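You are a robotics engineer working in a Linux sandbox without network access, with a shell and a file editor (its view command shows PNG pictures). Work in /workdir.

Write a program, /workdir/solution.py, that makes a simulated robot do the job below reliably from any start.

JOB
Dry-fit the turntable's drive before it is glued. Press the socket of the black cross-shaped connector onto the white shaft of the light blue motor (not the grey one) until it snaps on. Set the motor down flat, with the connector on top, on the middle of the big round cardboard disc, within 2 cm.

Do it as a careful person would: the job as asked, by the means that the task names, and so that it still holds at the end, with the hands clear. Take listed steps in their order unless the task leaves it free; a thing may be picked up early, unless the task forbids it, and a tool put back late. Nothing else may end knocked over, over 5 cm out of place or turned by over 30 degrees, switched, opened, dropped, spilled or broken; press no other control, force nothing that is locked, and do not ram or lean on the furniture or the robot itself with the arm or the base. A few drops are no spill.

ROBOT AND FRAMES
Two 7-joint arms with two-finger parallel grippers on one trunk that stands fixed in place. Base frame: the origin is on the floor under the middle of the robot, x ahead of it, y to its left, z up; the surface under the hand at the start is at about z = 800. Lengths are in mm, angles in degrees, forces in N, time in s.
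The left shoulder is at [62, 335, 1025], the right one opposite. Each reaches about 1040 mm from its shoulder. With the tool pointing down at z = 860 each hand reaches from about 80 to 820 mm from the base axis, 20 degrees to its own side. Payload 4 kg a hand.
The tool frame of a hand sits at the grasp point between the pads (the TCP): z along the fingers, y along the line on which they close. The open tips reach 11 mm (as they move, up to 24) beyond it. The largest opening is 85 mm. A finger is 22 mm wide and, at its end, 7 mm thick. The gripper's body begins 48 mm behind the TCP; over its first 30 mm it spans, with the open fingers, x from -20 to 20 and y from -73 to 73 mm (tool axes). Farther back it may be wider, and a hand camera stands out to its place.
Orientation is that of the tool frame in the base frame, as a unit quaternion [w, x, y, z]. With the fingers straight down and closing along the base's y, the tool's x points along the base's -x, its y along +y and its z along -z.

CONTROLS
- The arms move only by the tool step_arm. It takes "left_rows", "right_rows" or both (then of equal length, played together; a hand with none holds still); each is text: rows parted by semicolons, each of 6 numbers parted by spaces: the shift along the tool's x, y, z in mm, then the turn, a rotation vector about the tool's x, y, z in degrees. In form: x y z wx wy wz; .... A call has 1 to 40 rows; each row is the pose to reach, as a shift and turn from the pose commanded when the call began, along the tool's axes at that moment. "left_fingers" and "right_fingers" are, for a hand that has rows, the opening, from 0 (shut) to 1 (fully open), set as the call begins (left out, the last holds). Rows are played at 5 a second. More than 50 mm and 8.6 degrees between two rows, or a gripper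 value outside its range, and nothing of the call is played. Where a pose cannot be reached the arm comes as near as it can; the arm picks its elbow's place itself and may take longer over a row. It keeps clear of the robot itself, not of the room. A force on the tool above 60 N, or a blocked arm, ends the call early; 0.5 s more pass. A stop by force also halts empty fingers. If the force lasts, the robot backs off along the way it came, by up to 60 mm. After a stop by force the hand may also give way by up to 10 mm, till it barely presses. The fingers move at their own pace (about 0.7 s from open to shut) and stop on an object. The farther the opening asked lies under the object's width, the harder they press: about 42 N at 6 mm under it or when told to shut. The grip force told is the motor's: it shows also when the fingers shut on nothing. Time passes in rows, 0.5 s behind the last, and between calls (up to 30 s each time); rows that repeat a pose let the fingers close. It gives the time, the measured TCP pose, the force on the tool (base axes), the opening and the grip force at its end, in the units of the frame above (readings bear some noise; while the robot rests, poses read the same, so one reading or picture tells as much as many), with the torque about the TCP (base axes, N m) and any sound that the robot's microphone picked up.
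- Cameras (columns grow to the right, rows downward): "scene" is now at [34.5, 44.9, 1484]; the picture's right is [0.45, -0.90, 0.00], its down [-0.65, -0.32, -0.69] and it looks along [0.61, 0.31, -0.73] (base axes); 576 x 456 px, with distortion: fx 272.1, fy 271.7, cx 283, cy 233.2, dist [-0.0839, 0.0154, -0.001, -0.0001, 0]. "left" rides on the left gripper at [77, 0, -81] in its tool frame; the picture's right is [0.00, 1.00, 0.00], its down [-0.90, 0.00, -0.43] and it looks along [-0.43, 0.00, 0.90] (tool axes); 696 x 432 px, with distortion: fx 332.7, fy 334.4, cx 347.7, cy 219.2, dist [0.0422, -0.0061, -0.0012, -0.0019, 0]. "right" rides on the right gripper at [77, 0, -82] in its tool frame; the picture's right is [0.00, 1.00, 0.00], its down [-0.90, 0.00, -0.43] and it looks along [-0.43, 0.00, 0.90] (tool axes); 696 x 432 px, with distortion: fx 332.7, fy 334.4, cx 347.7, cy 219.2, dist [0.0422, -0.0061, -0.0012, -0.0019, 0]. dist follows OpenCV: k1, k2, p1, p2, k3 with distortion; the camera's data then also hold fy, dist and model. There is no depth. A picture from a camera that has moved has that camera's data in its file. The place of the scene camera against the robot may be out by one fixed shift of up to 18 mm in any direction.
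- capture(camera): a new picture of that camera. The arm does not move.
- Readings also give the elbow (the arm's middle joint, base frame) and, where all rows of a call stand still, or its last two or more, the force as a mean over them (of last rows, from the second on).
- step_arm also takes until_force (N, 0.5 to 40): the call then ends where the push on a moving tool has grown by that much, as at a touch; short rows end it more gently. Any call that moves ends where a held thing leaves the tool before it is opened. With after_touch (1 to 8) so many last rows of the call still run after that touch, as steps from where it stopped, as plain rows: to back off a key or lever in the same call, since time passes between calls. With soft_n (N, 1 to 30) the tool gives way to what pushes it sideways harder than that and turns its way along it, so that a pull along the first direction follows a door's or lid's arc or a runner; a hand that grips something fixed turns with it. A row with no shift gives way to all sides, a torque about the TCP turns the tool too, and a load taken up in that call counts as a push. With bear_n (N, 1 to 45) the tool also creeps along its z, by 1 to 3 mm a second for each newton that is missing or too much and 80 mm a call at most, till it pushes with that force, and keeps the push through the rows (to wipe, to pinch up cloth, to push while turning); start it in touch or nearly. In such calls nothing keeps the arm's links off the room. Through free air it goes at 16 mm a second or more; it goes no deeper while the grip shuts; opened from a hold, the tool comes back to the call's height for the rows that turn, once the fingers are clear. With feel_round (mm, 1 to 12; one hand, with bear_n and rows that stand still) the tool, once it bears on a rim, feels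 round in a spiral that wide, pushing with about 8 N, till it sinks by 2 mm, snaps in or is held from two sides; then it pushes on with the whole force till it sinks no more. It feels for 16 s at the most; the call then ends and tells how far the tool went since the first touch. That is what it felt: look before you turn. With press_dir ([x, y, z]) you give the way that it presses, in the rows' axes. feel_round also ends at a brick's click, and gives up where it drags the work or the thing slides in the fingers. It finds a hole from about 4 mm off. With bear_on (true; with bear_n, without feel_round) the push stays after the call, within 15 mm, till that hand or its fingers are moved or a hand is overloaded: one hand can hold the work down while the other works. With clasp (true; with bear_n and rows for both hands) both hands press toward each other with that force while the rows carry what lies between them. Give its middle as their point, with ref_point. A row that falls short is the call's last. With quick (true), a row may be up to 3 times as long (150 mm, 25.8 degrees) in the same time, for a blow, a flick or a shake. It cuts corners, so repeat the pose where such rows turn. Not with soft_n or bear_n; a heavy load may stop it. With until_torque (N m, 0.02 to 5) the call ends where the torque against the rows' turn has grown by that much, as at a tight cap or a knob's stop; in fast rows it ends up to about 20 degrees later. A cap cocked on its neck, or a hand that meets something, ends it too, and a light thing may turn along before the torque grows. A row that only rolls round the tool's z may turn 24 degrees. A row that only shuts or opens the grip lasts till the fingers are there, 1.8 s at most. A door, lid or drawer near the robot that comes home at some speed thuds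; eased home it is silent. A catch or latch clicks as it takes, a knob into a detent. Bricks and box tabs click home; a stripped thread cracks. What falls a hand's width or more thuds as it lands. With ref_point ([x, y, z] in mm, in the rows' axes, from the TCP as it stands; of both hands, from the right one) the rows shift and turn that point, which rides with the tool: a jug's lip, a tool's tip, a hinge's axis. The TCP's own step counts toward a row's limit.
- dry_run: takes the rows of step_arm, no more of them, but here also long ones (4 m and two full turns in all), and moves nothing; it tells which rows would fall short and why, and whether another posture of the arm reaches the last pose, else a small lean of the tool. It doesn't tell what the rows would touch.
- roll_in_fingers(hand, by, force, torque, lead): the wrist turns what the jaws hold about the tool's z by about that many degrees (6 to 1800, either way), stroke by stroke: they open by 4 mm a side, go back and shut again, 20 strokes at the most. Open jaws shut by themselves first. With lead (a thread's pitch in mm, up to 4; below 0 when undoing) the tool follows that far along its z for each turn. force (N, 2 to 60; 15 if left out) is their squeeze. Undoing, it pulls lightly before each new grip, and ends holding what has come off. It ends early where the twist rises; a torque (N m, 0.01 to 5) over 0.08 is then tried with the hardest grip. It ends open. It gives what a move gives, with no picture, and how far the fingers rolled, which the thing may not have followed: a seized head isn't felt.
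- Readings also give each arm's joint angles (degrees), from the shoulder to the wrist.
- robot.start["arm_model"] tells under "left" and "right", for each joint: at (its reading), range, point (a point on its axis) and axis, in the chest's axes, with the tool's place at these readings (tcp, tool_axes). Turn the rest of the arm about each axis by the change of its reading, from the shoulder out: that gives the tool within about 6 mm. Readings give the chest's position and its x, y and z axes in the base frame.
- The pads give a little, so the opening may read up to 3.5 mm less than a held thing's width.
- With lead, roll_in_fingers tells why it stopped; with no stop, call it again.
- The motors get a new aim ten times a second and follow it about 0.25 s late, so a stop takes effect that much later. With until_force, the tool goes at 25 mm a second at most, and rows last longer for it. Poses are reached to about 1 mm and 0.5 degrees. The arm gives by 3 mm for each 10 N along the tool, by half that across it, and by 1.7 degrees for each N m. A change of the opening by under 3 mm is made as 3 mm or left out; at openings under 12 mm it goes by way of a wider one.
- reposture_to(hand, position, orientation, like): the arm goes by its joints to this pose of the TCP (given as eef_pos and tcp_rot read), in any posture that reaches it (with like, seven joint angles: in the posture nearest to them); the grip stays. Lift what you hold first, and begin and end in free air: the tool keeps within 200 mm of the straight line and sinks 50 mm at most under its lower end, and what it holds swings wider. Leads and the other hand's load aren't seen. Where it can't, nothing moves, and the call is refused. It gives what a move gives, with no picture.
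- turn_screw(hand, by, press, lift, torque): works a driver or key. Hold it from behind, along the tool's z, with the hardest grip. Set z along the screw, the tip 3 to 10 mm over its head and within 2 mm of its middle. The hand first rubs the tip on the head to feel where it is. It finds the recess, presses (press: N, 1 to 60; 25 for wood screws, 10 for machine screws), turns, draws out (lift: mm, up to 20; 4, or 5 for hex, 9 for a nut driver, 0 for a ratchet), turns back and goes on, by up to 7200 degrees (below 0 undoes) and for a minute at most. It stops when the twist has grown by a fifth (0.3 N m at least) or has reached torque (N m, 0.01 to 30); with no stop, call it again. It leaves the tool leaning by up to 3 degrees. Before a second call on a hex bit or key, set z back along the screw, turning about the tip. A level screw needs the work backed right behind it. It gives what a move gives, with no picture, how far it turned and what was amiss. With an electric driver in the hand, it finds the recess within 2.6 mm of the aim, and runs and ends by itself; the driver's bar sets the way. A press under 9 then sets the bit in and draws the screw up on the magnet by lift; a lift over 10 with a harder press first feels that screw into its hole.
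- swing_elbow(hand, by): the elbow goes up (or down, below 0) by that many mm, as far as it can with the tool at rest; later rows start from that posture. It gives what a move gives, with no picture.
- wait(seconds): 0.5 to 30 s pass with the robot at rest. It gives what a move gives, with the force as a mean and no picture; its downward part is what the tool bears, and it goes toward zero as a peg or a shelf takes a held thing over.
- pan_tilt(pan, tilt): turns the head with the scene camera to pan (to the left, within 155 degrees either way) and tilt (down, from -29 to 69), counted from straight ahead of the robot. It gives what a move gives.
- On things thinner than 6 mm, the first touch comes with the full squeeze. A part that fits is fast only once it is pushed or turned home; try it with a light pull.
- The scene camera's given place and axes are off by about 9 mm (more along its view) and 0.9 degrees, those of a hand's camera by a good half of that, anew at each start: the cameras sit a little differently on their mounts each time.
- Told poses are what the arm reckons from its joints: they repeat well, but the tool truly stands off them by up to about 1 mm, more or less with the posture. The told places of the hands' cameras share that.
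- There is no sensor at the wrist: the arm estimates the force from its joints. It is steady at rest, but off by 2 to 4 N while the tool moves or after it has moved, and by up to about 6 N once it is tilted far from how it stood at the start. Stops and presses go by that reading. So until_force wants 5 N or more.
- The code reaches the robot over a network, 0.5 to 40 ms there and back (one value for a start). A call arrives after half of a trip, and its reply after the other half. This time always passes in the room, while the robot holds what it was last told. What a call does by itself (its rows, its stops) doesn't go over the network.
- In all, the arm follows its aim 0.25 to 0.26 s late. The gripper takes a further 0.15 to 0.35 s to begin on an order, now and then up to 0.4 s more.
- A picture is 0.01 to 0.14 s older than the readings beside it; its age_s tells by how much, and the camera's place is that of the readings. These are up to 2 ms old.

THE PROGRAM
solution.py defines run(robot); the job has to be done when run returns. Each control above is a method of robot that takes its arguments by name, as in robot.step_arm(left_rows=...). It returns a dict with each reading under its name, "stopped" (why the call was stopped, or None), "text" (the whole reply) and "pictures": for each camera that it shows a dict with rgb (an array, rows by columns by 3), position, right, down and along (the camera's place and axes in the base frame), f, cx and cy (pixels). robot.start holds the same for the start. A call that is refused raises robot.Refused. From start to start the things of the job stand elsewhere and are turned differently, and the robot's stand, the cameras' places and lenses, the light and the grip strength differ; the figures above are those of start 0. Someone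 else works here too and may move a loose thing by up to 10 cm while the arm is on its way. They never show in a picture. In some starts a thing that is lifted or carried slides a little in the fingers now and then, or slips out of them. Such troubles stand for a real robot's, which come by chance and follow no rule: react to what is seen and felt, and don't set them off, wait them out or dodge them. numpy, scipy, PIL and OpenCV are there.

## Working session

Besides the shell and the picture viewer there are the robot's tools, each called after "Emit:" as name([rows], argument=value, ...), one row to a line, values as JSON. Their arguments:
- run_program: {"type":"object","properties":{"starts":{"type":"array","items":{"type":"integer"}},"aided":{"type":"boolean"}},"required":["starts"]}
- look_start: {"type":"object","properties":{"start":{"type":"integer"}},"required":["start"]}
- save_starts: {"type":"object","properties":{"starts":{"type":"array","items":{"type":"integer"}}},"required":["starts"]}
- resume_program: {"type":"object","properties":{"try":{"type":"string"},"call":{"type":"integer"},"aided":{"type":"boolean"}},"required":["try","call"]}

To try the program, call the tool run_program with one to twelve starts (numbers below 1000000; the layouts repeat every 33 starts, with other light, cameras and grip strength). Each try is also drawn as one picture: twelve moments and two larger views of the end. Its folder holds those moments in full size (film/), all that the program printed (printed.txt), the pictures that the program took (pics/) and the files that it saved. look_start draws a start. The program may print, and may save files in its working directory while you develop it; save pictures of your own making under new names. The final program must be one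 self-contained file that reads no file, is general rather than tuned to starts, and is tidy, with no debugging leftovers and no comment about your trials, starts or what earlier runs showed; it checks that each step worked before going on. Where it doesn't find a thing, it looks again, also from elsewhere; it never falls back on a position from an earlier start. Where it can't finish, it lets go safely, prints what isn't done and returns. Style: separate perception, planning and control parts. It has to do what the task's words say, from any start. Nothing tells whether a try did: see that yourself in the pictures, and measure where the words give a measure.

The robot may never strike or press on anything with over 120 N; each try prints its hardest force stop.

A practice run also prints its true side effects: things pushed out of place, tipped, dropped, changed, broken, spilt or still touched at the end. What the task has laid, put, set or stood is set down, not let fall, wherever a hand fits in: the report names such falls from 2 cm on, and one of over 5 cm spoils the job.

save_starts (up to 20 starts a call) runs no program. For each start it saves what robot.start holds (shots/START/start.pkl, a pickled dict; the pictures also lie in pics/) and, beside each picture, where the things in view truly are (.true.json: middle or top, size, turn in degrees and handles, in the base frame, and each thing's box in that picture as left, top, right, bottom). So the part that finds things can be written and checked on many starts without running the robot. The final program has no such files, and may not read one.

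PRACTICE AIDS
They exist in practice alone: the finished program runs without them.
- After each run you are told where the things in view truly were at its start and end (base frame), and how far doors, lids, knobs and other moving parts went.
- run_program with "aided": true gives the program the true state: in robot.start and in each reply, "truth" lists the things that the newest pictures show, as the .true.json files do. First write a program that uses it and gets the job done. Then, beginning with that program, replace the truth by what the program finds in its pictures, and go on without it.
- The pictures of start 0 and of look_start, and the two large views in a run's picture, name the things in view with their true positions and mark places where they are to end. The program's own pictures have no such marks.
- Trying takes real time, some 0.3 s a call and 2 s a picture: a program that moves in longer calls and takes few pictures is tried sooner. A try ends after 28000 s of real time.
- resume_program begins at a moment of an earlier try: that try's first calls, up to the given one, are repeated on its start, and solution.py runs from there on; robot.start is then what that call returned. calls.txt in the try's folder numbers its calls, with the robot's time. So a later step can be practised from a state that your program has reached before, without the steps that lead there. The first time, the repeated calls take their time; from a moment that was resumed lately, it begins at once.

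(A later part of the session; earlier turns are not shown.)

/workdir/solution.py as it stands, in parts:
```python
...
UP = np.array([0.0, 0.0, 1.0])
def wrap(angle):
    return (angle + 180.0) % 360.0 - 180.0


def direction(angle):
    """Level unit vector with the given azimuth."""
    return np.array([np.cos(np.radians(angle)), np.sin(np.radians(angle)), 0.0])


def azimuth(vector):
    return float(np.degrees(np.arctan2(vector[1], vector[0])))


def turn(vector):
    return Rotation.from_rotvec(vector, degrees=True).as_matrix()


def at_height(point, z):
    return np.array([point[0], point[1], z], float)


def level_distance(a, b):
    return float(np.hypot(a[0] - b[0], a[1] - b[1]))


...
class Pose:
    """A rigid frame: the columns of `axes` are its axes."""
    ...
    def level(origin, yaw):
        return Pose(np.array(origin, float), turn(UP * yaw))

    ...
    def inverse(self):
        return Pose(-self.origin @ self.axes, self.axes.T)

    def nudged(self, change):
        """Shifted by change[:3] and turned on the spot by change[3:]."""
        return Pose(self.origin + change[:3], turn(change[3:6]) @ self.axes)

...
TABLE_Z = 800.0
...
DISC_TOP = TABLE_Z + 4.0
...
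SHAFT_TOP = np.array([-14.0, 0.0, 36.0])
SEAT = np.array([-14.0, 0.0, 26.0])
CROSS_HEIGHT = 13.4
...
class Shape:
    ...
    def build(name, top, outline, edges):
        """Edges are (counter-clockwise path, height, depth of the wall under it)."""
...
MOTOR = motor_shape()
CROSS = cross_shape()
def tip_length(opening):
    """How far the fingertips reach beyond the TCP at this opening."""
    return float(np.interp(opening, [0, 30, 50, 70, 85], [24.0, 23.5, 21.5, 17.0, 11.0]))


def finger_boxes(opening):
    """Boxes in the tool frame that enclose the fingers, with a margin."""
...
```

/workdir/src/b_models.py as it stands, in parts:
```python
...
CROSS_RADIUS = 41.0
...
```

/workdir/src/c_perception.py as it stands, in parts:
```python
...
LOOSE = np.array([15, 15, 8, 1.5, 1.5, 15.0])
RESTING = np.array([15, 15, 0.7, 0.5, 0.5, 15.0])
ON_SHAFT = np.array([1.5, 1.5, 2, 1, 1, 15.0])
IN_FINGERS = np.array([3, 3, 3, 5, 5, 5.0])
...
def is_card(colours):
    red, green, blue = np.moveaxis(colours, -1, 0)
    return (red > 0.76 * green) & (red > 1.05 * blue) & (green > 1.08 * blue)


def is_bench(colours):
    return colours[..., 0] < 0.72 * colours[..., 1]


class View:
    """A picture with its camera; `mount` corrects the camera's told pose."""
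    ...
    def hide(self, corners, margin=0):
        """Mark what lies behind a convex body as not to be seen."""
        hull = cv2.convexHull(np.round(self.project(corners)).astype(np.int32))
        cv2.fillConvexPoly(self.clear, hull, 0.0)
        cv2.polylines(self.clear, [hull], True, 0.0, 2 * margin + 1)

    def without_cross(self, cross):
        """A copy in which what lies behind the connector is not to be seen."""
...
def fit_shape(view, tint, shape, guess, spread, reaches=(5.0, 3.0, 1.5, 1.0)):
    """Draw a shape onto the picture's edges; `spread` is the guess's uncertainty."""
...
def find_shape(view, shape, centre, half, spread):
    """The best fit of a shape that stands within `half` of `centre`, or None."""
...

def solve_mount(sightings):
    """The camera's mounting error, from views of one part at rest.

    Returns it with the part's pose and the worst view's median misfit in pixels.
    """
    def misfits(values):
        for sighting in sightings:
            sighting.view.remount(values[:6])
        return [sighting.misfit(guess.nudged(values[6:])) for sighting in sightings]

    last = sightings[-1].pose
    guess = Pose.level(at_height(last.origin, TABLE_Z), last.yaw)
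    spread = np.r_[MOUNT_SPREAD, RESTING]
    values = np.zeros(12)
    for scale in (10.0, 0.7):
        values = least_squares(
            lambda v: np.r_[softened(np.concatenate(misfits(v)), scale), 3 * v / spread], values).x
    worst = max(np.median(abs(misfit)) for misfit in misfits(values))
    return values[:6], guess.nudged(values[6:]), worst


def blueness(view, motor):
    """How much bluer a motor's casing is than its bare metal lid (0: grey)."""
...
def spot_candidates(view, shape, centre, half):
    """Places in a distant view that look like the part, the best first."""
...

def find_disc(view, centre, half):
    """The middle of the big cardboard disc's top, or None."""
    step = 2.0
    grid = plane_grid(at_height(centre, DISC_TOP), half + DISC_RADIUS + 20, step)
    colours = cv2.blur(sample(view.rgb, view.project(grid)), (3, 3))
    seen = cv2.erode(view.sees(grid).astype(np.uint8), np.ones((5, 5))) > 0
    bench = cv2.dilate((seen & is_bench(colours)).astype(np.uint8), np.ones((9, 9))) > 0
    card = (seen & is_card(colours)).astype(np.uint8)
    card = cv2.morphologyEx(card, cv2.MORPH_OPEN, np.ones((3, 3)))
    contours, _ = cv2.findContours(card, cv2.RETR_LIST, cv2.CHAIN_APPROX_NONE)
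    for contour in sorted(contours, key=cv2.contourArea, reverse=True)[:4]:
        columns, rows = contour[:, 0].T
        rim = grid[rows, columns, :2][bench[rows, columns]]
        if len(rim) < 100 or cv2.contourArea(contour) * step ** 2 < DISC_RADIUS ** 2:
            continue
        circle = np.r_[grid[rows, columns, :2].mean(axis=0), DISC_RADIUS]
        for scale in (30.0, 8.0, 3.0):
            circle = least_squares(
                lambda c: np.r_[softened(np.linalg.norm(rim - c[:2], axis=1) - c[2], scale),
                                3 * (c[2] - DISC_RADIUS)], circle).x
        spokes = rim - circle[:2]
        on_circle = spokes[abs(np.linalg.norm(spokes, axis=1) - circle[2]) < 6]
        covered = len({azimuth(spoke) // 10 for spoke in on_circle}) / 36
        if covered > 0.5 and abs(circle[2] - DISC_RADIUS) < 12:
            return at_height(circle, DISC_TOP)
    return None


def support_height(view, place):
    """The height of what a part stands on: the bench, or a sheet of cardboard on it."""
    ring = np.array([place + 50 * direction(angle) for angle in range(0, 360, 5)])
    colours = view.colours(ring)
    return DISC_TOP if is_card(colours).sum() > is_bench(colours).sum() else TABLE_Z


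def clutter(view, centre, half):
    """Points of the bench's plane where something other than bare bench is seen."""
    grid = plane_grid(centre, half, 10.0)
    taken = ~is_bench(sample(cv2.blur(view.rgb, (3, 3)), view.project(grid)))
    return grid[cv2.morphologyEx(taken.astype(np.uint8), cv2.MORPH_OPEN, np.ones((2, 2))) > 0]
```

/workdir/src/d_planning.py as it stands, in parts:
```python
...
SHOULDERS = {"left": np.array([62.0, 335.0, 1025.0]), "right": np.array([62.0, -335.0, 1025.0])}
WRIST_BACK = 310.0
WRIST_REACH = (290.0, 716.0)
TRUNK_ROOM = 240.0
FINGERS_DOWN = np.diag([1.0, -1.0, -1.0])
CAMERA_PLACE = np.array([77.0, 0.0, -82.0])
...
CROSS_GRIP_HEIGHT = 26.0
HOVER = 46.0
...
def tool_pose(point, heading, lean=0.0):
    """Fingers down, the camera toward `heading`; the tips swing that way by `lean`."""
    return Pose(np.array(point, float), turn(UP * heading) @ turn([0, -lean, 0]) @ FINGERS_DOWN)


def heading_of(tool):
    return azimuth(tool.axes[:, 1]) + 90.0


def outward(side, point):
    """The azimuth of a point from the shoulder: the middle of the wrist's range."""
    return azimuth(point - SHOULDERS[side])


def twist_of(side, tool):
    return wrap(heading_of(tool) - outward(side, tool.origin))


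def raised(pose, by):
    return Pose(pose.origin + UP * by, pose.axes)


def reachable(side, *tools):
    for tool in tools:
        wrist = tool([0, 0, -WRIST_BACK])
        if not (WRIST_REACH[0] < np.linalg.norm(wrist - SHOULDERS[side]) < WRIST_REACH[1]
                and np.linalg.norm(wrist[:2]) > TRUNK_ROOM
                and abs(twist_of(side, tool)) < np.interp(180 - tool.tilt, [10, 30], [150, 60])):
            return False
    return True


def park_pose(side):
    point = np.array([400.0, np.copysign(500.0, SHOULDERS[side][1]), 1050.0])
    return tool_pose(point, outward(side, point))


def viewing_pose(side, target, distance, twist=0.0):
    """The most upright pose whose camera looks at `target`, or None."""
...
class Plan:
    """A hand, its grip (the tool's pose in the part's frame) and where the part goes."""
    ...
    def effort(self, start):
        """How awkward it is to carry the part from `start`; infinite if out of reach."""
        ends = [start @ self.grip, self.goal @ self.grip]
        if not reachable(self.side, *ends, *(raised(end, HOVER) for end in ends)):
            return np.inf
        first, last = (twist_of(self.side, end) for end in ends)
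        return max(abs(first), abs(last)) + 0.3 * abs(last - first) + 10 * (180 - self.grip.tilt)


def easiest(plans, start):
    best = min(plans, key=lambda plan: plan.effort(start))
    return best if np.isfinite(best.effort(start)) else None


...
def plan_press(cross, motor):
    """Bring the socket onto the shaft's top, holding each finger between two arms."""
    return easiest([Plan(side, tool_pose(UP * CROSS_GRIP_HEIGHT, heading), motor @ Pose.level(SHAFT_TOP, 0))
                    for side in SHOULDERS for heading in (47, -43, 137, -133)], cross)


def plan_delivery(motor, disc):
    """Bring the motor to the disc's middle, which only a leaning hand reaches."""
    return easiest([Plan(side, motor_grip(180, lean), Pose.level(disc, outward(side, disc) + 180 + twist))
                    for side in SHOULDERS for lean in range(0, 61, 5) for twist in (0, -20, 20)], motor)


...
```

View /workdir/v/m.png

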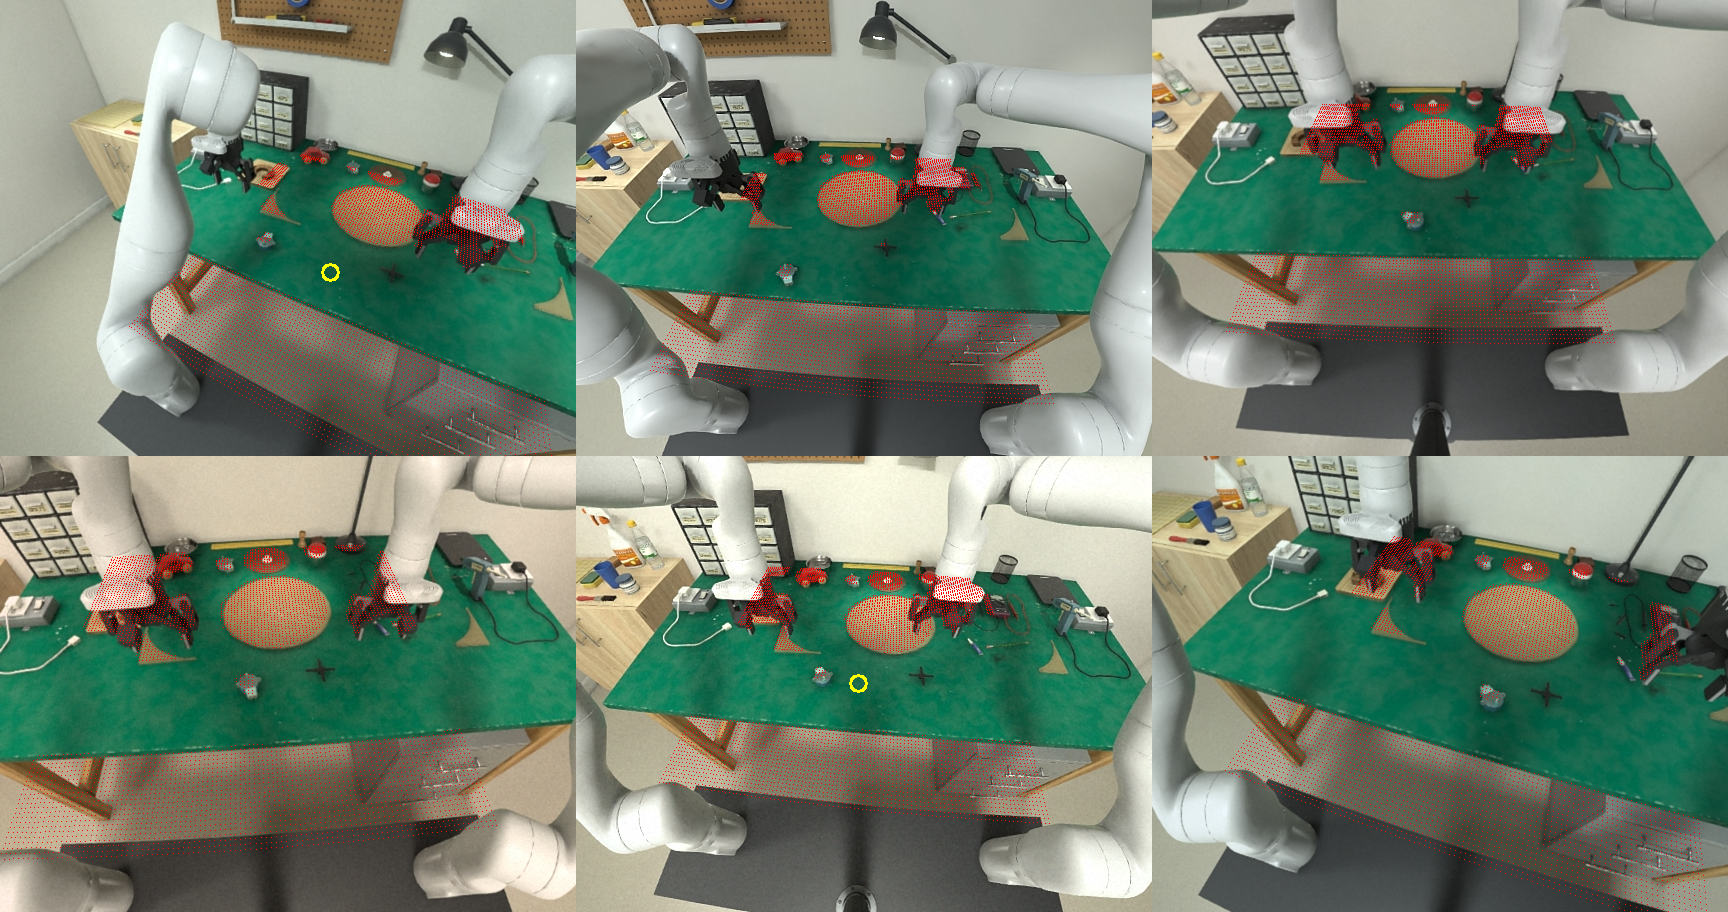

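```bash
cd /workdir && python - <<'EOF'
p='src/d_planning.py'; s=open(p).read()
s=s.replace('''def reachable(side''','''def stretch_of(side, tool):
    return float(np.linalg.norm(tool(WRIST) - SHOULDERS[side]))


def reachable(side''')
s=s.replace("WRIST_BACK = 310.0","WRIST = np.array([0.0, 0.0, -310.0])")
a=s.index('def reachable(side'); b=s.index('def park_pose')
s=s[:a]+'''def reachable(side, *tools):
    return all(WRIST_REACH[0] < stretch_of(side, tool) < WRIST_REACH[1]
               and np.linalg.norm(tool(WRIST)[:2]) > TRUNK_ROOM
               and abs(twist_of(side, tool)) < np.interp(180 - tool.tilt, [10, 30], [150, 60])
               for tool in tools)


'''+s[b:]
s=s.replace('''        return max(abs(first), abs(last)) + 0.3 * abs(last - first) + 10 * (180 - self.grip.tilt)
''','''        strain = max(0.0, *(stretch_of(self.side, end) - EASY_STRETCH for end in ends))
        return (max(abs(first), abs(last)) + 0.3 * abs(last - first)
                + 4 * (180 - self.grip.tilt) + 2 * strain)
''').replace("TRUNK_ROOM = 240.0\n","EASY_STRETCH = 660.0\nTRUNK_ROOM = 240.0\n")
open(p,'w').write(s)
EOF
cat > src/e_control.py <<'EOF'
# =============================================================================
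# Control
# =============================================================================

FULL_OPENING = 85.0
GRIP_OPENING = 51.0
TOUCH_FORCE = 7.0
CLEAR_Z = TABLE_Z + 85.0


class Setback(Exception):
    """A step did not work; the job lets go, looks again and retries."""


class Body:
    """The robot, with its latest readings and the sounds it has heard."""

    def __init__(self, robot):
        self.robot = robot
        self.reading = robot.start
        self.sounds = []
        self.hands = {side: Hand(self, side) for side in SHOULDERS}
        self.at_work = set(self.hands)

    def call(self, control, **arguments):
        try:
            self.reading = getattr(self.robot, control)(**arguments)
        except self.robot.Refused as refusal:
            raise Setback(f"{control} was refused: {refusal}") from refusal
        if self.reading.get("heard"):
            self.sounds.append(str(self.reading["heard"]))
        return self.reading

    def heard(self, word):
        return any(word in sound for sound in self.sounds)

    def picture(self, camera):
        return self.robot.capture(camera=camera)["pictures"][camera]

    def park(self, but=None):
        for side in sorted(self.at_work - {but}):
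            self.hands[side].move(park_pose(side), FULL_OPENING)
            self.at_work.remove(side)

    def use(self, side):
        """Give one hand the bench to itself."""
        self.park(but=side)
        self.at_work.add(side)
        return self.hands[side]

    def overview(self, pan, tilt):
        self.park()
        self.call("pan_tilt", pan=pan, tilt=tilt)
        self.call("wait", seconds=0.5)
        return View(self.picture("scene"))


class Hand:
    """One arm with its gripper and camera.

    `aim` is the commanded pose, `mount` the camera's measured mounting error
    and `picked_at` the pose in which the hand took what it now holds.
    """

    def __init__(self, body, side):
        self.body = body
        self.side = side
        self.aim = self.pose
        self.mount = None
        self.picked_at = None

    def read(self, name):
        return self.body.reading[f"{self.side}_{name}"]

    @property
    def pose(self):
        w, x, y, z = self.read("tcp_rot")
        return Pose(np.array(self.read("eef_pos"), float), Rotation.from_quat([x, y, z, w]).as_matrix())

    @property
    def opening(self):
        return float(self.read("opening"))

    @property
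    def upward_force(self):
        return float(self.read("force")[2])

    def look(self):
        known = self.mount is not None
        view = View(self.body.picture(self.side), self.mount if known else np.zeros(6))
        for corners in finger_boxes(self.opening):
            view.hide(self.pose(corners), 1 if known else 18)
        return view

    def play(self, poses, opening=None, **options):
        """Play poses as rows; tell whether a touch that was asked for ended them."""
        rows = []
        for pose in poses:
            relative = self.aim.inverse() @ pose
            row = np.r_[relative.origin, Rotation.from_matrix(relative.axes).as_rotvec(degrees=True)]
            rows.append(" ".join(f"{value:.3f}" for value in row))
        arguments = {f"{self.side}_rows": "; ".join(rows), **options}
        if opening is not None:
            arguments[f"{self.side}_fingers"] = opening / FULL_OPENING
        reply = self.body.call("step_arm", **arguments)
        stopped = reply["stopped"]
        self.aim = self.pose if stopped or "out of reach" in reply["text"] else poses[-1]
        if stopped and "as much as was asked" not in stopped:
            raise Setback(f"the {self.side} hand was stopped: {stopped}")
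        return bool(stopped)

    def path_to(self, goal, step):
        """A straight path that turns the wrist through the middle of its range."""
        roll = self.read("joint angles")[6] * (1 if self.side == "right" else -1)
        first = outward(self.side, self.aim.origin) + roll
        first += wrap(heading_of(self.aim) - first)
        swing = outward(self.side, goal.origin) + twist_of(self.side, goal) - first
        rest = Rotation.from_matrix(self.aim.axes.T @ turn(-UP * swing) @ goal.axes)
        rest = rest.as_rotvec(degrees=True)
        shift = goal.origin - self.aim.origin
        count = int(max(np.linalg.norm(shift) / step, (abs(swing) + np.linalg.norm(rest)) / 8)) + 1
        return [Pose(self.aim.origin + shift * u, turn(UP * swing * u) @ self.aim.axes @ turn(rest * u))
                for u in np.arange(1, count + 1) / count]

    def move(self, goal, opening=None, step=40.0):
        """Move through free air and make sure that the hand arrived with its load."""
        poses = self.path_to(goal, step) + [goal]
        for start in range(0, len(poses), 40):
            self.play(poses[start:start + 40], opening)
        if np.linalg.norm(self.pose.origin - goal.origin) > 8:
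            raise Setback(f"the {self.side} hand did not arrive")
        if self.picked_at and self.opening < 8:
            raise Setback(f"the {self.side} hand lost what it held")
        slant = Rotation.from_matrix(self.pose.axes @ self.aim.axes.T).as_rotvec(degrees=True)
        self.aim = self.aim.nudged(0.3 * np.r_[self.pose.origin - self.aim.origin, slant])

    def feel_toward(self, goal):
        """Move slowly until something is touched; tell whether that happened."""
        poses = self.path_to(goal, 4.0)
        return any(self.play(poses[start:start + 40], until_force=TOUCH_FORCE)
                   for start in range(0, len(poses), 40))

    def push_down(self, force, floor, step):
        """From free air, go down step by step until the force, a snap or the floor is reached."""
        rest = self.upward_force
        for _ in range(round(70 / step)):
            if self.upward_force - rest > force or self.body.heard("snap") or self.pose.origin[2] < floor:
                break
            self.play([raised(self.aim, -step)])
        return self.upward_force - rest

    def ease_off(self):
        """Take the push away without lifting what is under the tool."""
        self.play(self.path_to(raised(self.aim, self.pose.origin[2] - self.aim.origin[2] - 1.0), 6.0))

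    def grip(self, pose, widths):
        """Go down to a pose and shut the fingers on something within these widths."""
        if self.feel_toward(pose) and self.pose.origin[2] > pose.origin[2] + 2.5:
            raise Setback("the fingers met something on the way down")
        self.play([self.aim], 0.0)
        if not widths[0] < self.opening < widths[1]:
            raise Setback(f"the grip is wrong: the fingers are {self.opening:.0f} mm apart")
        self.picked_at = pose

    def set_down(self, pose):
        """Lower the load to where the tool is at `pose`, and let go once it rests."""
        if not self.feel_toward(raised(pose, -18)):
            raise Setback("nothing was there to set the load on")
        self.let_go()

    def let_go(self):
        self.picked_at = None
        self.play([self.aim], GRIP_OPENING)
        self.rise()

    def rise(self, height=CLEAR_Z):
        self.move(raised(self.aim, max(0.0, height - self.aim.origin[2])), step=15.0)

    def recover(self):
        """Put a load back where it was taken, open the fingers and get clear."""
        try:
            if self.picked_at and self.opening > 8:
                above = raised(self.picked_at, HOVER)
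                self.rise(above.origin[2])
                self.move(above, step=25.0)
                self.feel_toward(raised(self.picked_at, -18))
        finally:
            if self.opening < 8:
                self.picked_at = None
                self.rise()
            self.let_go()


EOF
cat > src/f_job.py <<'EOF'
# =============================================================================
# Searching: where to point the cameras
# =============================================================================

WORKSPACE = np.array([620.0, 50.0, TABLE_Z])
WORKSPACE_HALF = 500.0
HEAD_POSES = ((0, 50), (25, 56), (-25, 44))
SWEEP = [np.array([x, y, TABLE_Z]) for x in (450.0, 650.0, 830.0) for y in (-250.0, -50.0, 150.0, 350.0)]
LEAST_BLUE = 0.1


class Scout:
    """Finds the things anew before each step, first where they were last seen."""

    def __init__(self, body):
        self.body = body
        self.last_seen = {}

    def look_at(self, place, distance):
        """A view of a place by the hand best suited for it, or None."""
        def drawback(side):
            return (level_distance(place, SHOULDERS[side]) + 150 * (side not in self.body.at_work)
                    + 400 * (self.body.hands[side].mount is None))

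        for side in sorted(SHOULDERS, key=drawback):
            pose = viewing_pose(side, place, distance)
            if pose:
                hand = self.body.use(side)
                hand.move(pose, FULL_OPENING)
                return hand.look()
        return None

    def leads(self, name, spot):
        """Places worth a close look; `spot` picks them from a picture of the head's camera."""
        if name in self.last_seen:
            yield self.last_seen[name]
        for pan, tilt in HEAD_POSES:
            yield from spot(self.body.overview(pan, tilt))
        yield from SWEEP

    def inspect(self, shape, place):
        """Look for a part round a place, until it is in the middle of the picture."""
        for _ in range(3):
            view = self.look_at(place, 230)
            if view is None:
                return None
            sighting = find_shape(view, shape, place, 130, LOOSE)
            if sighting is None or level_distance(sighting.pose.origin, place) < 50:
                return sighting
            place = at_height(sighting.pose.origin, TABLE_Z)
        return None

    def find(self, shape):
        for place in self.leads(shape.name, lambda view: spot_candidates(view, shape, WORKSPACE, WORKSPACE_HALF)[:2]):
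            sighting = self.inspect(shape, place)
            if sighting and (shape is CROSS or blueness(sighting.view, sighting.pose) > LEAST_BLUE):
                self.last_seen[shape.name] = resting_pose(sighting).origin
                return sighting
        raise Setback(f"the {shape.name} was not found")

    def find_disc(self):
        for place in self.leads("disc", lambda view: find_discs(view, WORKSPACE, WORKSPACE_HALF)):
            for _ in range(3):
                view = self.look_at(place, 380)
                found = find_discs(view, place, 150) if view else []
                if not found:
                    break
                if level_distance(found[0], place) < 45:
                    self.last_seen["disc"] = found[0]
                    return found[0]
                place = found[0]
        raise Setback("the disc was not found")

    def calibrate(self, hand, shape, place):
        """Measure how the hand's camera sits, from views of a part from several sides."""
        sightings = []
        for distance, twists in ((260, (0,)), (170, (-90, -70, -50)), (170, (0,)), (170, (90, 70, 50))):
            pose = next(filter(None, (viewing_pose(hand.side, place, distance, t) for t in twists)), None)
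            if pose is None:
                raise Setback(f"the {shape.name} cannot be viewed from all sides")
            hand.move(pose, FULL_OPENING)
            sightings.append(find_shape(hand.look(), shape, place, 40, LOOSE))
            if sightings[-1] is None:
                raise Setback(f"the {shape.name} is not where it was")
        mount, pose, misfit = solve_mount(sightings)
        if misfit > 1.0:
            raise Setback(f"the views of the {shape.name} disagree")
        hand.mount = mount
        return pose


# =============================================================================
# The job
# =============================================================================

MOST_STEPS = 18
CARRY_HEIGHT = 18.0
START_FORCE = 15.0
SNAP_FORCE = 52.0
PLACE_TOLERANCE = 6.0


class Job:
    def __init__(self, robot):
        self.body = Body(robot)
        self.scout = Scout(self.body)
        self.snapped = False
        self.placed = False

    def advance(self):
        """Look at how things stand and do the next step that is missing."""
        disc = self.scout.find_disc() if self.snapped else None
        sighting = self.scout.find(MOTOR)
        motor = resting_pose(sighting)
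        if sighting.rider is None:
            self.snapped = False
            self.start_connector(resting_pose(self.scout.find(CROSS)), motor)
        elif not self.snapped:
            self.press_home(motor)
        elif level_distance(motor.origin, disc) > PLACE_TOLERANCE:
            self.carry_motor(motor, plan_delivery(motor, disc) or self.plan_shift(motor, None))
        else:
            self.body.park()
            self.placed = True

    def plan_shift(self, motor, cross):
        disc = self.scout.find_disc()
        obstacles = clutter(self.body.overview(*HEAD_POSES[0]), WORKSPACE, WORKSPACE_HALF)
        plan = plan_shift(motor, cross, disc, obstacles)
        if plan is None:
            raise Setback("no hand can bring the motor within reach")
        return plan

    def hover(self, side, shape, pose, grip):
        """Bring a hand over a part and measure the part from there."""
        hand = self.body.use(side)
        if hand.mount is None:
            pose = self.scout.calibrate(hand, shape, pose.origin)
        for _ in range(3):
            hand.move(raised(pose @ grip, HOVER), FULL_OPENING)
            sighting = find_shape(hand.look(), shape, pose.origin, 40, RESTING)
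            if sighting is None:
                break
            before, pose = pose, resting_pose(sighting)
            if abs(wrap(pose.yaw - before.yaw)) > 10:
                break
            if level_distance(pose.origin, before.origin) < 10:
                return hand, pose
        raise Setback(f"the {shape.name} is not where it was")

    def pick(self, shape, pose, plan, widths):
        """Grip a part; returns the hand and the part's pose in the tool's frame."""
        hand, pose = self.hover(plan.side, shape, pose, plan.grip)
        hand.move(raised(pose @ plan.grip, HOVER - 5), GRIP_OPENING)
        hand.grip(pose @ plan.grip, widths)
        held = hand.pose.inverse() @ pose
        hand.move(raised(pose @ plan.grip, CARRY_HEIGHT), step=10.0)
        return hand, held

    def carry_motor(self, motor, plan):
        hand, _ = self.pick(MOTOR, motor, plan, (19, 31))
        goal = plan.goal @ plan.grip
        try:
            hand.move(raised(goal, CARRY_HEIGHT), step=25.0)
        finally:
            self.scout.last_seen[MOTOR.name] = at_height((hand.pose @ plan.grip.inverse()).origin, TABLE_Z)
        hand.set_down(goal)

    def start_connector(self, cross, motor):
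        """Put the socket over the shaft and push until it has gone part of the way on."""
        plan = plan_press(cross, motor)
        if plan is None:
            self.carry_motor(motor, self.plan_shift(motor, cross))
            return
        hand, held = self.pick(CROSS, cross, plan, (24, 39))
        for pose in approach_to_shaft(hand.aim, motor, plan.grip):
            hand.move(pose, step=25.0)
        for _ in range(5):
            motor, held = self.sight_shaft(hand, motor, held)
            mouth = motor @ Pose.level(SHAFT_TOP, 0) @ held.inverse()
            hand.move(raised(mouth, 6), step=15.0)
            hand.move(raised(mouth, 2))
            self.body.sounds.clear()
            force = hand.push_down(START_FORCE, mouth.origin[2] - 12, 1.5)
            depth = mouth.origin[2] - hand.pose.origin[2]
            self.snapped = self.body.heard("snap")
            if self.snapped or (depth > 1.7 and force > START_FORCE):
                hand.ease_off()
                hand.let_go()
                return
            hand.move(raised(mouth, 8), step=6.0)
            hand.move(sighting_pose(motor, plan.grip), step=15.0)
        raise Setback("the socket did not go onto the shaft")

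    def sight_shaft(self, hand, motor, held):
        """Measure the motor and the connector in the fingers in one picture."""
        view = hand.look()
        tint = view.tint(motor.origin, 70)
        cross = fit_shape(view, tint, CROSS, hand.pose @ held, IN_FINGERS)
        if cross.quality < 0.5 or cross.pose.tilt > 12:
            raise Setback("the connector does not sit right in the fingers")
        sighting = find_shape(view.without_cross(cross.pose), MOTOR, motor.origin, 20, FLAT)
        if sighting is None or abs(wrap(sighting.pose.yaw - motor.yaw)) > 20:
            raise Setback("the motor is not where it was")
        return resting_pose(sighting), hand.pose.inverse() @ cross.pose

    def press_home(self, motor):
        """Press on the connector's middle with shut fingertips until it snaps on."""
        plan = plan_fingertip_press(motor)
        if plan is None:
            self.carry_motor(motor, self.plan_shift(motor, None))
            return
        hand, motor = self.hover(plan.side, MOTOR, motor, raised(plan.grip, -25))
        seated = motor @ plan.grip
        hand.play([hand.aim], 0.0)
        hand.move(raised(seated, 13), step=10.0)
        self.body.sounds.clear()
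        force = hand.push_down(SNAP_FORCE, seated.origin[2] - 4, 2.0)
        is_down = abs(hand.pose.origin[2] - seated.origin[2]) < 1.5
        self.snapped = self.body.heard("snap") or (force > SNAP_FORCE and is_down)
        hand.ease_off()
        hand.rise()
        if not self.snapped:
            raise Setback("the connector did not snap on")

    def recover(self):
        for side in sorted(self.body.at_work):
            try:
                self.body.hands[side].recover()
            except Setback as setback:
                print(f"While letting go: {setback}.")


def run(robot):
    job = Job(robot)
    for _ in range(MOST_STEPS):
        try:
            job.advance()
        except Setback as setback:
            print(f"Looking again, because {setback}.")
            job.recover()
        if job.placed:
            print("Done: the connector is snapped on and the motor stands on the disc's middle.")
            return
    if not job.snapped:
        print("Not done: the connector is not snapped onto the blue motor's shaft.")
    print("Not done: the motor has not been seen on the middle of the disc.")
EOF
python - <<'EOF'
p='/workdir/src/d_planning.py'; s=open(p).read()
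s=s.replace('''def plan_delivery(''','''def sighting_pose(motor, grip):
    """The pose from which the camera sees the motor beside the connector in the fingers."""
    heading = heading_of(motor @ grip)
    return tool_pose(motor([8, 0, CROSS_GRIP_HEIGHT + SHAFT_TOP[2] + 8]) - 40 * direction(heading), heading)


def approach_to_shaft(tool, motor, grip):
    """Poses that carry the connector close over the bench and lift it short of the motor."""
    goal = sighting_pose(motor, grip)
    span = min(level_distance(tool.origin, motor.origin), 2 * CROSS_RADIUS + 25)
    near = motor.origin + span * direction(azimuth(tool.origin - motor.origin))
    return [Pose(at_height(near, z), tool.axes) for z in (tool.origin[2], goal.origin[2])] + [goal]


def plan_fingertip_press(motor):
    """Shut fingertips on top of the seated connector."""
    point = SEAT + UP * (CROSS_HEIGHT + tip_length(0))
    return easiest([Plan(side, tool_pose(point, heading), motor)
                    for side in SHOULDERS for heading in range(0, 360, 30)], motor)


def plan_delivery(''')
open(p,'w').write(s)
p='/workdir/src/c_perception.py'; s=open(p).read()
s=s.replace("ON_SHAFT =","FLAT = np.array([15, 15, 0.05, 0.05, 0.05, 15.0])\nON_SHAFT =",1)
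a=s.index('def support_height'); b=s.index('def clutter')
s=s[:a]+s[b:]
s=s.replace('''def solve_mount(''','''def resting_pose(sighting):
    """The part's pose, set level on the bench or on a sheet of cardboard that lies under it."""
    place = sighting.pose.origin
    colours = sighting.view.colours(np.array([place + 50 * direction(a) for a in range(0, 360, 5)]))
    on_card = is_card(colours).sum() > is_bench(colours).sum()
    return Pose.level(at_height(place, DISC_TOP if on_card else TABLE_Z), sighting.pose.yaw)


def solve_mount(''')
s=s.replace('''    last = sightings[-1].pose
    guess = Pose.level(at_height(last.origin, TABLE_Z), last.yaw)
''','''    guess = resting_pose(sightings[-1])
''')
s=s.replace('''def find_disc(view, centre, half):
    """The middle of the big cardboard disc's top, or None."""''','''def find_discs(view, centre, half):
    """The middles of the tops of all big round pieces of cardboard."""''')
s=s.replace("    for contour in sorted(contours","    middles = []\n    for contour in sorted(contours")
s=s.replace('''            return at_height(circle, DISC_TOP)
    return None''','''            middles.append(at_height(circle, DISC_TOP))
    return middles''')
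open(p,'w').write(s)
EOF
cat > dbg.py <<'EOF'


# ---- debugging hooks (not part of the final program) ----
import builtins, time
np.set_printoptions(precision=1, suppress=True, linewidth=200)
def P_(*a):
    with open('log.txt', 'a') as f: builtins.print(*a, file=f)
def print(*a): builtins.print(*a); P_('##', *a)
def pp(p): return '%s yaw %.1f tilt %.1f' % (p.origin, p.yaw, p.tilt) if p else None
_n = [0]
def _wrap(owner, name, after=None, before=None):
    get = owner.get if isinstance(owner, dict) else lambda n: getattr(owner, n)
    f = get(name)
    def g(*a, **k):
        if before: before(*a, **k)
        r = f(*a, **k)
        if after: after(r, *a, **k)
        return r
    if isinstance(owner, dict): owner[name] = g
    else: setattr(owner, name, g)
def _call(L, body, control, **a):
    _n[0] += 1
    for side in ('left', 'right'):
        if side + '_rows' in a:
            P = body.hands[side].pose
            P_('    %d %s t%.1f' % (_n[0], side[0].upper(), L['time_s']), P.origin, 'h%.0f l%.1f' % (wrap(heading_of(P)), 180 - P.tilt), 'F', L[side + '_force'], 'op', L[side + '_opening'], 'j7', L[side + '_joint angles'][6],
               'U' if 'until_force' in a else '', (L['stopped'] or '')[:130],
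               {k: v for k, v in L.items() if k not in body.robot.start and k != 'truth' and 'allow' not in k and 'mean' not in k and 'stopped' not in k} or '')
def _pic(r, body, camera): _n[0] += 1; P_('  pic', _n[0], camera)
G_ = globals()
_wrap(Body, 'call', _call); _wrap(Body, 'picture', _pic)
_wrap(G_, 'best_fit', lambda r, v, t, sh, *a: P_('     fit', sh.name, pp(r.pose), 'q%.2f s%.2f' % (r.quality, r.seen)))
_wrap(G_, 'find_shape', lambda r, v, sh, c, *a: P_('  FIND', sh.name, c, '->', r and (pp(r.pose), 'q%.2f s%.2f' % (r.quality, r.seen), r.rider and pp(r.pose.inverse() @ r.rider), 'blue %.2f' % blueness(r.view, r.pose) if sh is MOTOR else '')))
_wrap(G_, 'solve_mount', lambda r, *a: P_('  MOUNT', np.round(r[0], 2).tolist(), pp(r[1]), '%.2f' % r[2]))
_wrap(G_, 'find_discs', lambda r, *a: P_('  DISC', r))
_wrap(G_, 'spot_candidates', lambda r, v, sh, *a: P_('  CAND', sh.name, r[:3]))
_wrap(Job, 'advance', before=lambda j: P_('ADVANCE'))
_wrap(Job, 'pick', lambda r, j, sh, p, plan, w: P_('  PICKED', r[0].opening), lambda j, sh, p, plan, w: P_('  PICK', sh.name, plan.side, 'h%.0f l%.0f' % (wrap(heading_of(plan.grip)), 180 - plan.grip.tilt), 'goal', pp(plan.goal)))
_wrap(Job, 'sight_shaft', lambda r, j, h, m, held: P_('  SIGHT', pp(r[0]), 'moved', r[0](SEAT) - m(SEAT), 'held', r[1].origin, 'change', pp(held.inverse() @ r[1])))
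_wrap(Hand, 'push_down', lambda r, h, f, floor, s: P_('  PUSH %.0f: %.1f N, %.1f over floor' % (f, r, h.pose.origin[2] - floor), h.body.sounds))
EOF
cat > build.sh <<'EOF'
#!/bin/sh
# ./build.sh = with debug hooks (log.txt in run folder); ./build.sh final = clean
cd /workdir; if [ "$1" = final ]; then cat src/[a-f]_*.py > solution.py; else cat src/[a-f]_*.py dbg.py $1 > solution.py; fi
python -c "import solution" && python -m pyflakes solution.py 2>/dev/null; rm -f log.txt
EOF
chmod +x build.sh; ./build.sh; python -c "
import pickle
for s in (0,5,9,17,30): st=pickle.load(open(f'shots/{s}/start.pkl','rb')); print(st['chest position'],st['left_joint angles'][6],st['right_joint angles'][6])"
```

```text
[-0.1, 0.1, 1024.8] -141.7 142.3
[0.0, -0.0, 1024.8] 151.0 147.2
[0.1, 0.1, 1024.8] 144.5 139.9
[0.1, -0.2, 1024.7] 145.4 140.2
[-0.0, -0.1, 1024.9] -155.1 141.8
```

Emit:
run_program(starts=[3,0,10])

```text
start 3: the program ran to its end; ended at 224 s after 185 calls; force stops 0; side effects: none; picture: runs/011_start3/film.png
truly, at the start (base frame, mm): blue motor shaft middle [528.0, 43.0, 830.0], turned to 0.0 degrees (shut 0.0, open 360.0); blue turntable motor middle [507.0, 38.0, 812.0], turned -167.0 degrees; cardboard disc middle top [800.0, -50.0, 804.0], turned -90.0 degrees; black cross connector middle [546.0, -148.0, 807.0], turned -90.0 degrees; super glue tube middle [699.0, -348.0, 805.0], turned 118.0 degrees; super glue tube cap middle [726.0, -334.0, 806.0], turned 118.0 degrees; big cardboard offcut middle [695.0, 269.0, 802.0], turned -88.0 degrees; pencil middle [725.0, -475.0, 804.0], turned -76.0 degrees; middle black plastic scrap middle [835.0, -338.0, 801.0], turned -115.0 degrees; cardboard disc middle [799.0, -49.0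, 804.0], turned -90.0 degrees
truly, at the end (base frame, mm): blue motor shaft middle [814.0, -49.0, 834.0], turned to -0.0 degrees (shut 0.0, open 360.0); blue turntable motor middle [792.0, -50.0, 816.0], turned -178.0 degrees; cardboard disc middle top [801.0, -50.0, 804.0], turned -90.0 degrees; small cardboard offcut middle [692.0, -609.0, 802.0], turned 1.0 degrees; big cardboard offcut middle [695.0, 269.0, 802.0], turned -88.0 degrees; motor lead connector middle [715.0, 566.0, 805.0], turned -32.0 degrees; pencil middle [725.0, -475.0, 804.0], turned -76.0 degrees; super glue tube middle [699.0, -348.0, 805.0], turned 118.0 degrees; motor lead middle [678.0, 722.0, 811.0]
truly, parts that move: blue motor shaft turns from 0 (shut) to 360 (open) degrees: 0 at the start, 0 to 0 on the way, -0 at the end; dial turns from 0 (shut) to 355 (open) degrees: 0 at the start, 0 to 0 on the way, 0 at the end
Looking again, because the socket did not go onto the shaft.
Done: the connector is snapped on and the motor stands on the disc's middle.

start 0: the program ran to its end; ended at 237 s after 167 calls; force stops 0; side effects: none; picture: runs/011_start0/film.png
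truly, at the start (base frame, mm): blue motor shaft middle [516.0, 346.0, 830.0], turned to 0.0 degrees (shut 0.0, open 360.0); blue turntable motor middle [538.0, 349.0, 812.0], turned 8.0 degrees; cardboard disc middle top [850.0, 50.0, 804.0], turned -90.0 degrees; big cardboard offcut middle [745.0, 369.0, 802.0], turned -88.0 degrees; black cross connector middle [596.0, -48.0, 807.0], turned -90.0 degrees; right turn button middle [862.0, 509.0, 835.0], turned to -0.0 degrees (shut 0.0, open 90.0); motor lead connector middle [765.0, 666.0, 805.0], turned -32.0 degrees; left turn button middle [862.0, 591.0, 835.0], turned to 0.0 degrees (shut 0.0, open 90.0); super glue tube middle [749.0, -248.0, 805.0], turned 118.0 degrees; plywood display base middle [880.0, 550.0, 816.0], turned 180.0 degrees; super glue tube cap middle [776.0, -234.0, 806.0], turned 118.0 degrees
truly, at the end (base frame, mm): blue turntable motor middle [844.0, 51.0, 816.0], turned 160.0 degrees; cardboard disc middle top [852.0, 49.0, 804.0], turned -90.0 degrees; small cardboard offcut middle [741.0, -509.0, 802.0], turned 1.0 degrees; big cardboard offcut middle [745.0, 369.0, 802.0], turned -88.0 degrees
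truly, parts that move: blue motor shaft turns from 0 (shut) to 360 (open) degrees: 0 at the start, 0 to 0 on the way, -0 at the end; right turn button turns from 0 (shut) to 90 (open) degrees: -0 at the start, -0 to -0 on the way, -0 at the end; left turn button turns from 0 (shut) to 90 (open) degrees: 0 at the start, 0 to 0 on the way, 0 at the end; dial turns from 0 (shut) to 355 (open) degrees: 0 at the start, 0 to 0 on the way, 0 at the end; grey motor shaft turns from 0 (shut) to 360 (open) degrees: 0 at the start, 0 to 0 on the way, 0 at the end
Looking again, because the left hand was stopped: stopped in row 10 (left hand): the held thing left the tool; the commanded pose is now the measured one.
Looking again, because the left hand was stopped: stopped in row 21 (left hand): the held thing left the tool; the commanded pose is now the measured one.
Looking again, because the left hand was stopped: stopped in row 6 (left hand): the held thing left the tool; the commanded pose is now the measured one.
Looking again, because the left hand was stopped: stopped in row 6 (left hand): the held thing left the tool; the commanded pose is now the measured one.
Done: the connector is snapped on and the motor stands on the disc's middle.

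start 10: the program ran to its end; ended at 136 s after 96 calls; force stops 0; side effects: none; picture: runs/011_start10/film.png
truly, at the start (base frame, mm): blue motor shaft middle [480.0, 29.0, 830.0], turned to 0.0 degrees (shut 0.0, open 360.0); blue turntable motor middle [491.0, 10.0, 812.0], turned -60.0 degrees; cardboard disc middle top [800.0, -50.0, 804.0], turned -90.0 degrees; black cross connector middle [546.0, -148.0, 807.0], turned -90.0 degrees; super glue tube middle [699.0, -348.0, 805.0], turned 118.0 degrees; super glue tube cap middle [726.0, -334.0, 806.0], turned 118.0 degrees; big cardboard offcut middle [695.0, 269.0, 802.0], turned -88.0 degrees; pencil middle [725.0, -475.0, 804.0], turned -76.0 degrees
truly, at the end (base frame, mm): blue turntable motor middle [793.0, -55.0, 816.0], turned -139.0 degrees; cardboard disc middle top [801.0, -50.0, 804.0], turned -90.0 degrees; small cardboard offcut middle [691.0, -609.0, 802.0], turned 1.0 degrees; big cardboard offcut middle [695.0, 269.0, 802.0], turned -88.0 degrees; motor lead connector middle [715.0, 566.0, 805.0], turned -32.0 degrees; pencil middle [725.0, -475.0, 804.0], turned -76.0 degrees; super glue tube middle [699.0, -348.0, 805.0], turned 118.0 degrees; motor lead middle [678.0, 722.0, 811.0]
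truly, parts that move: blue motor shaft turns from 0 (shut) to 360 (open) degrees: 0 at the start, 0 to 0 on the way, 0 at the end; dial turns from 0 (shut) to 355 (open) degrees: 0 at the start, 0 to 0 on the way, 0 at the end
Done: the connector is snapped on and the motor stands on the disc's middle.
```

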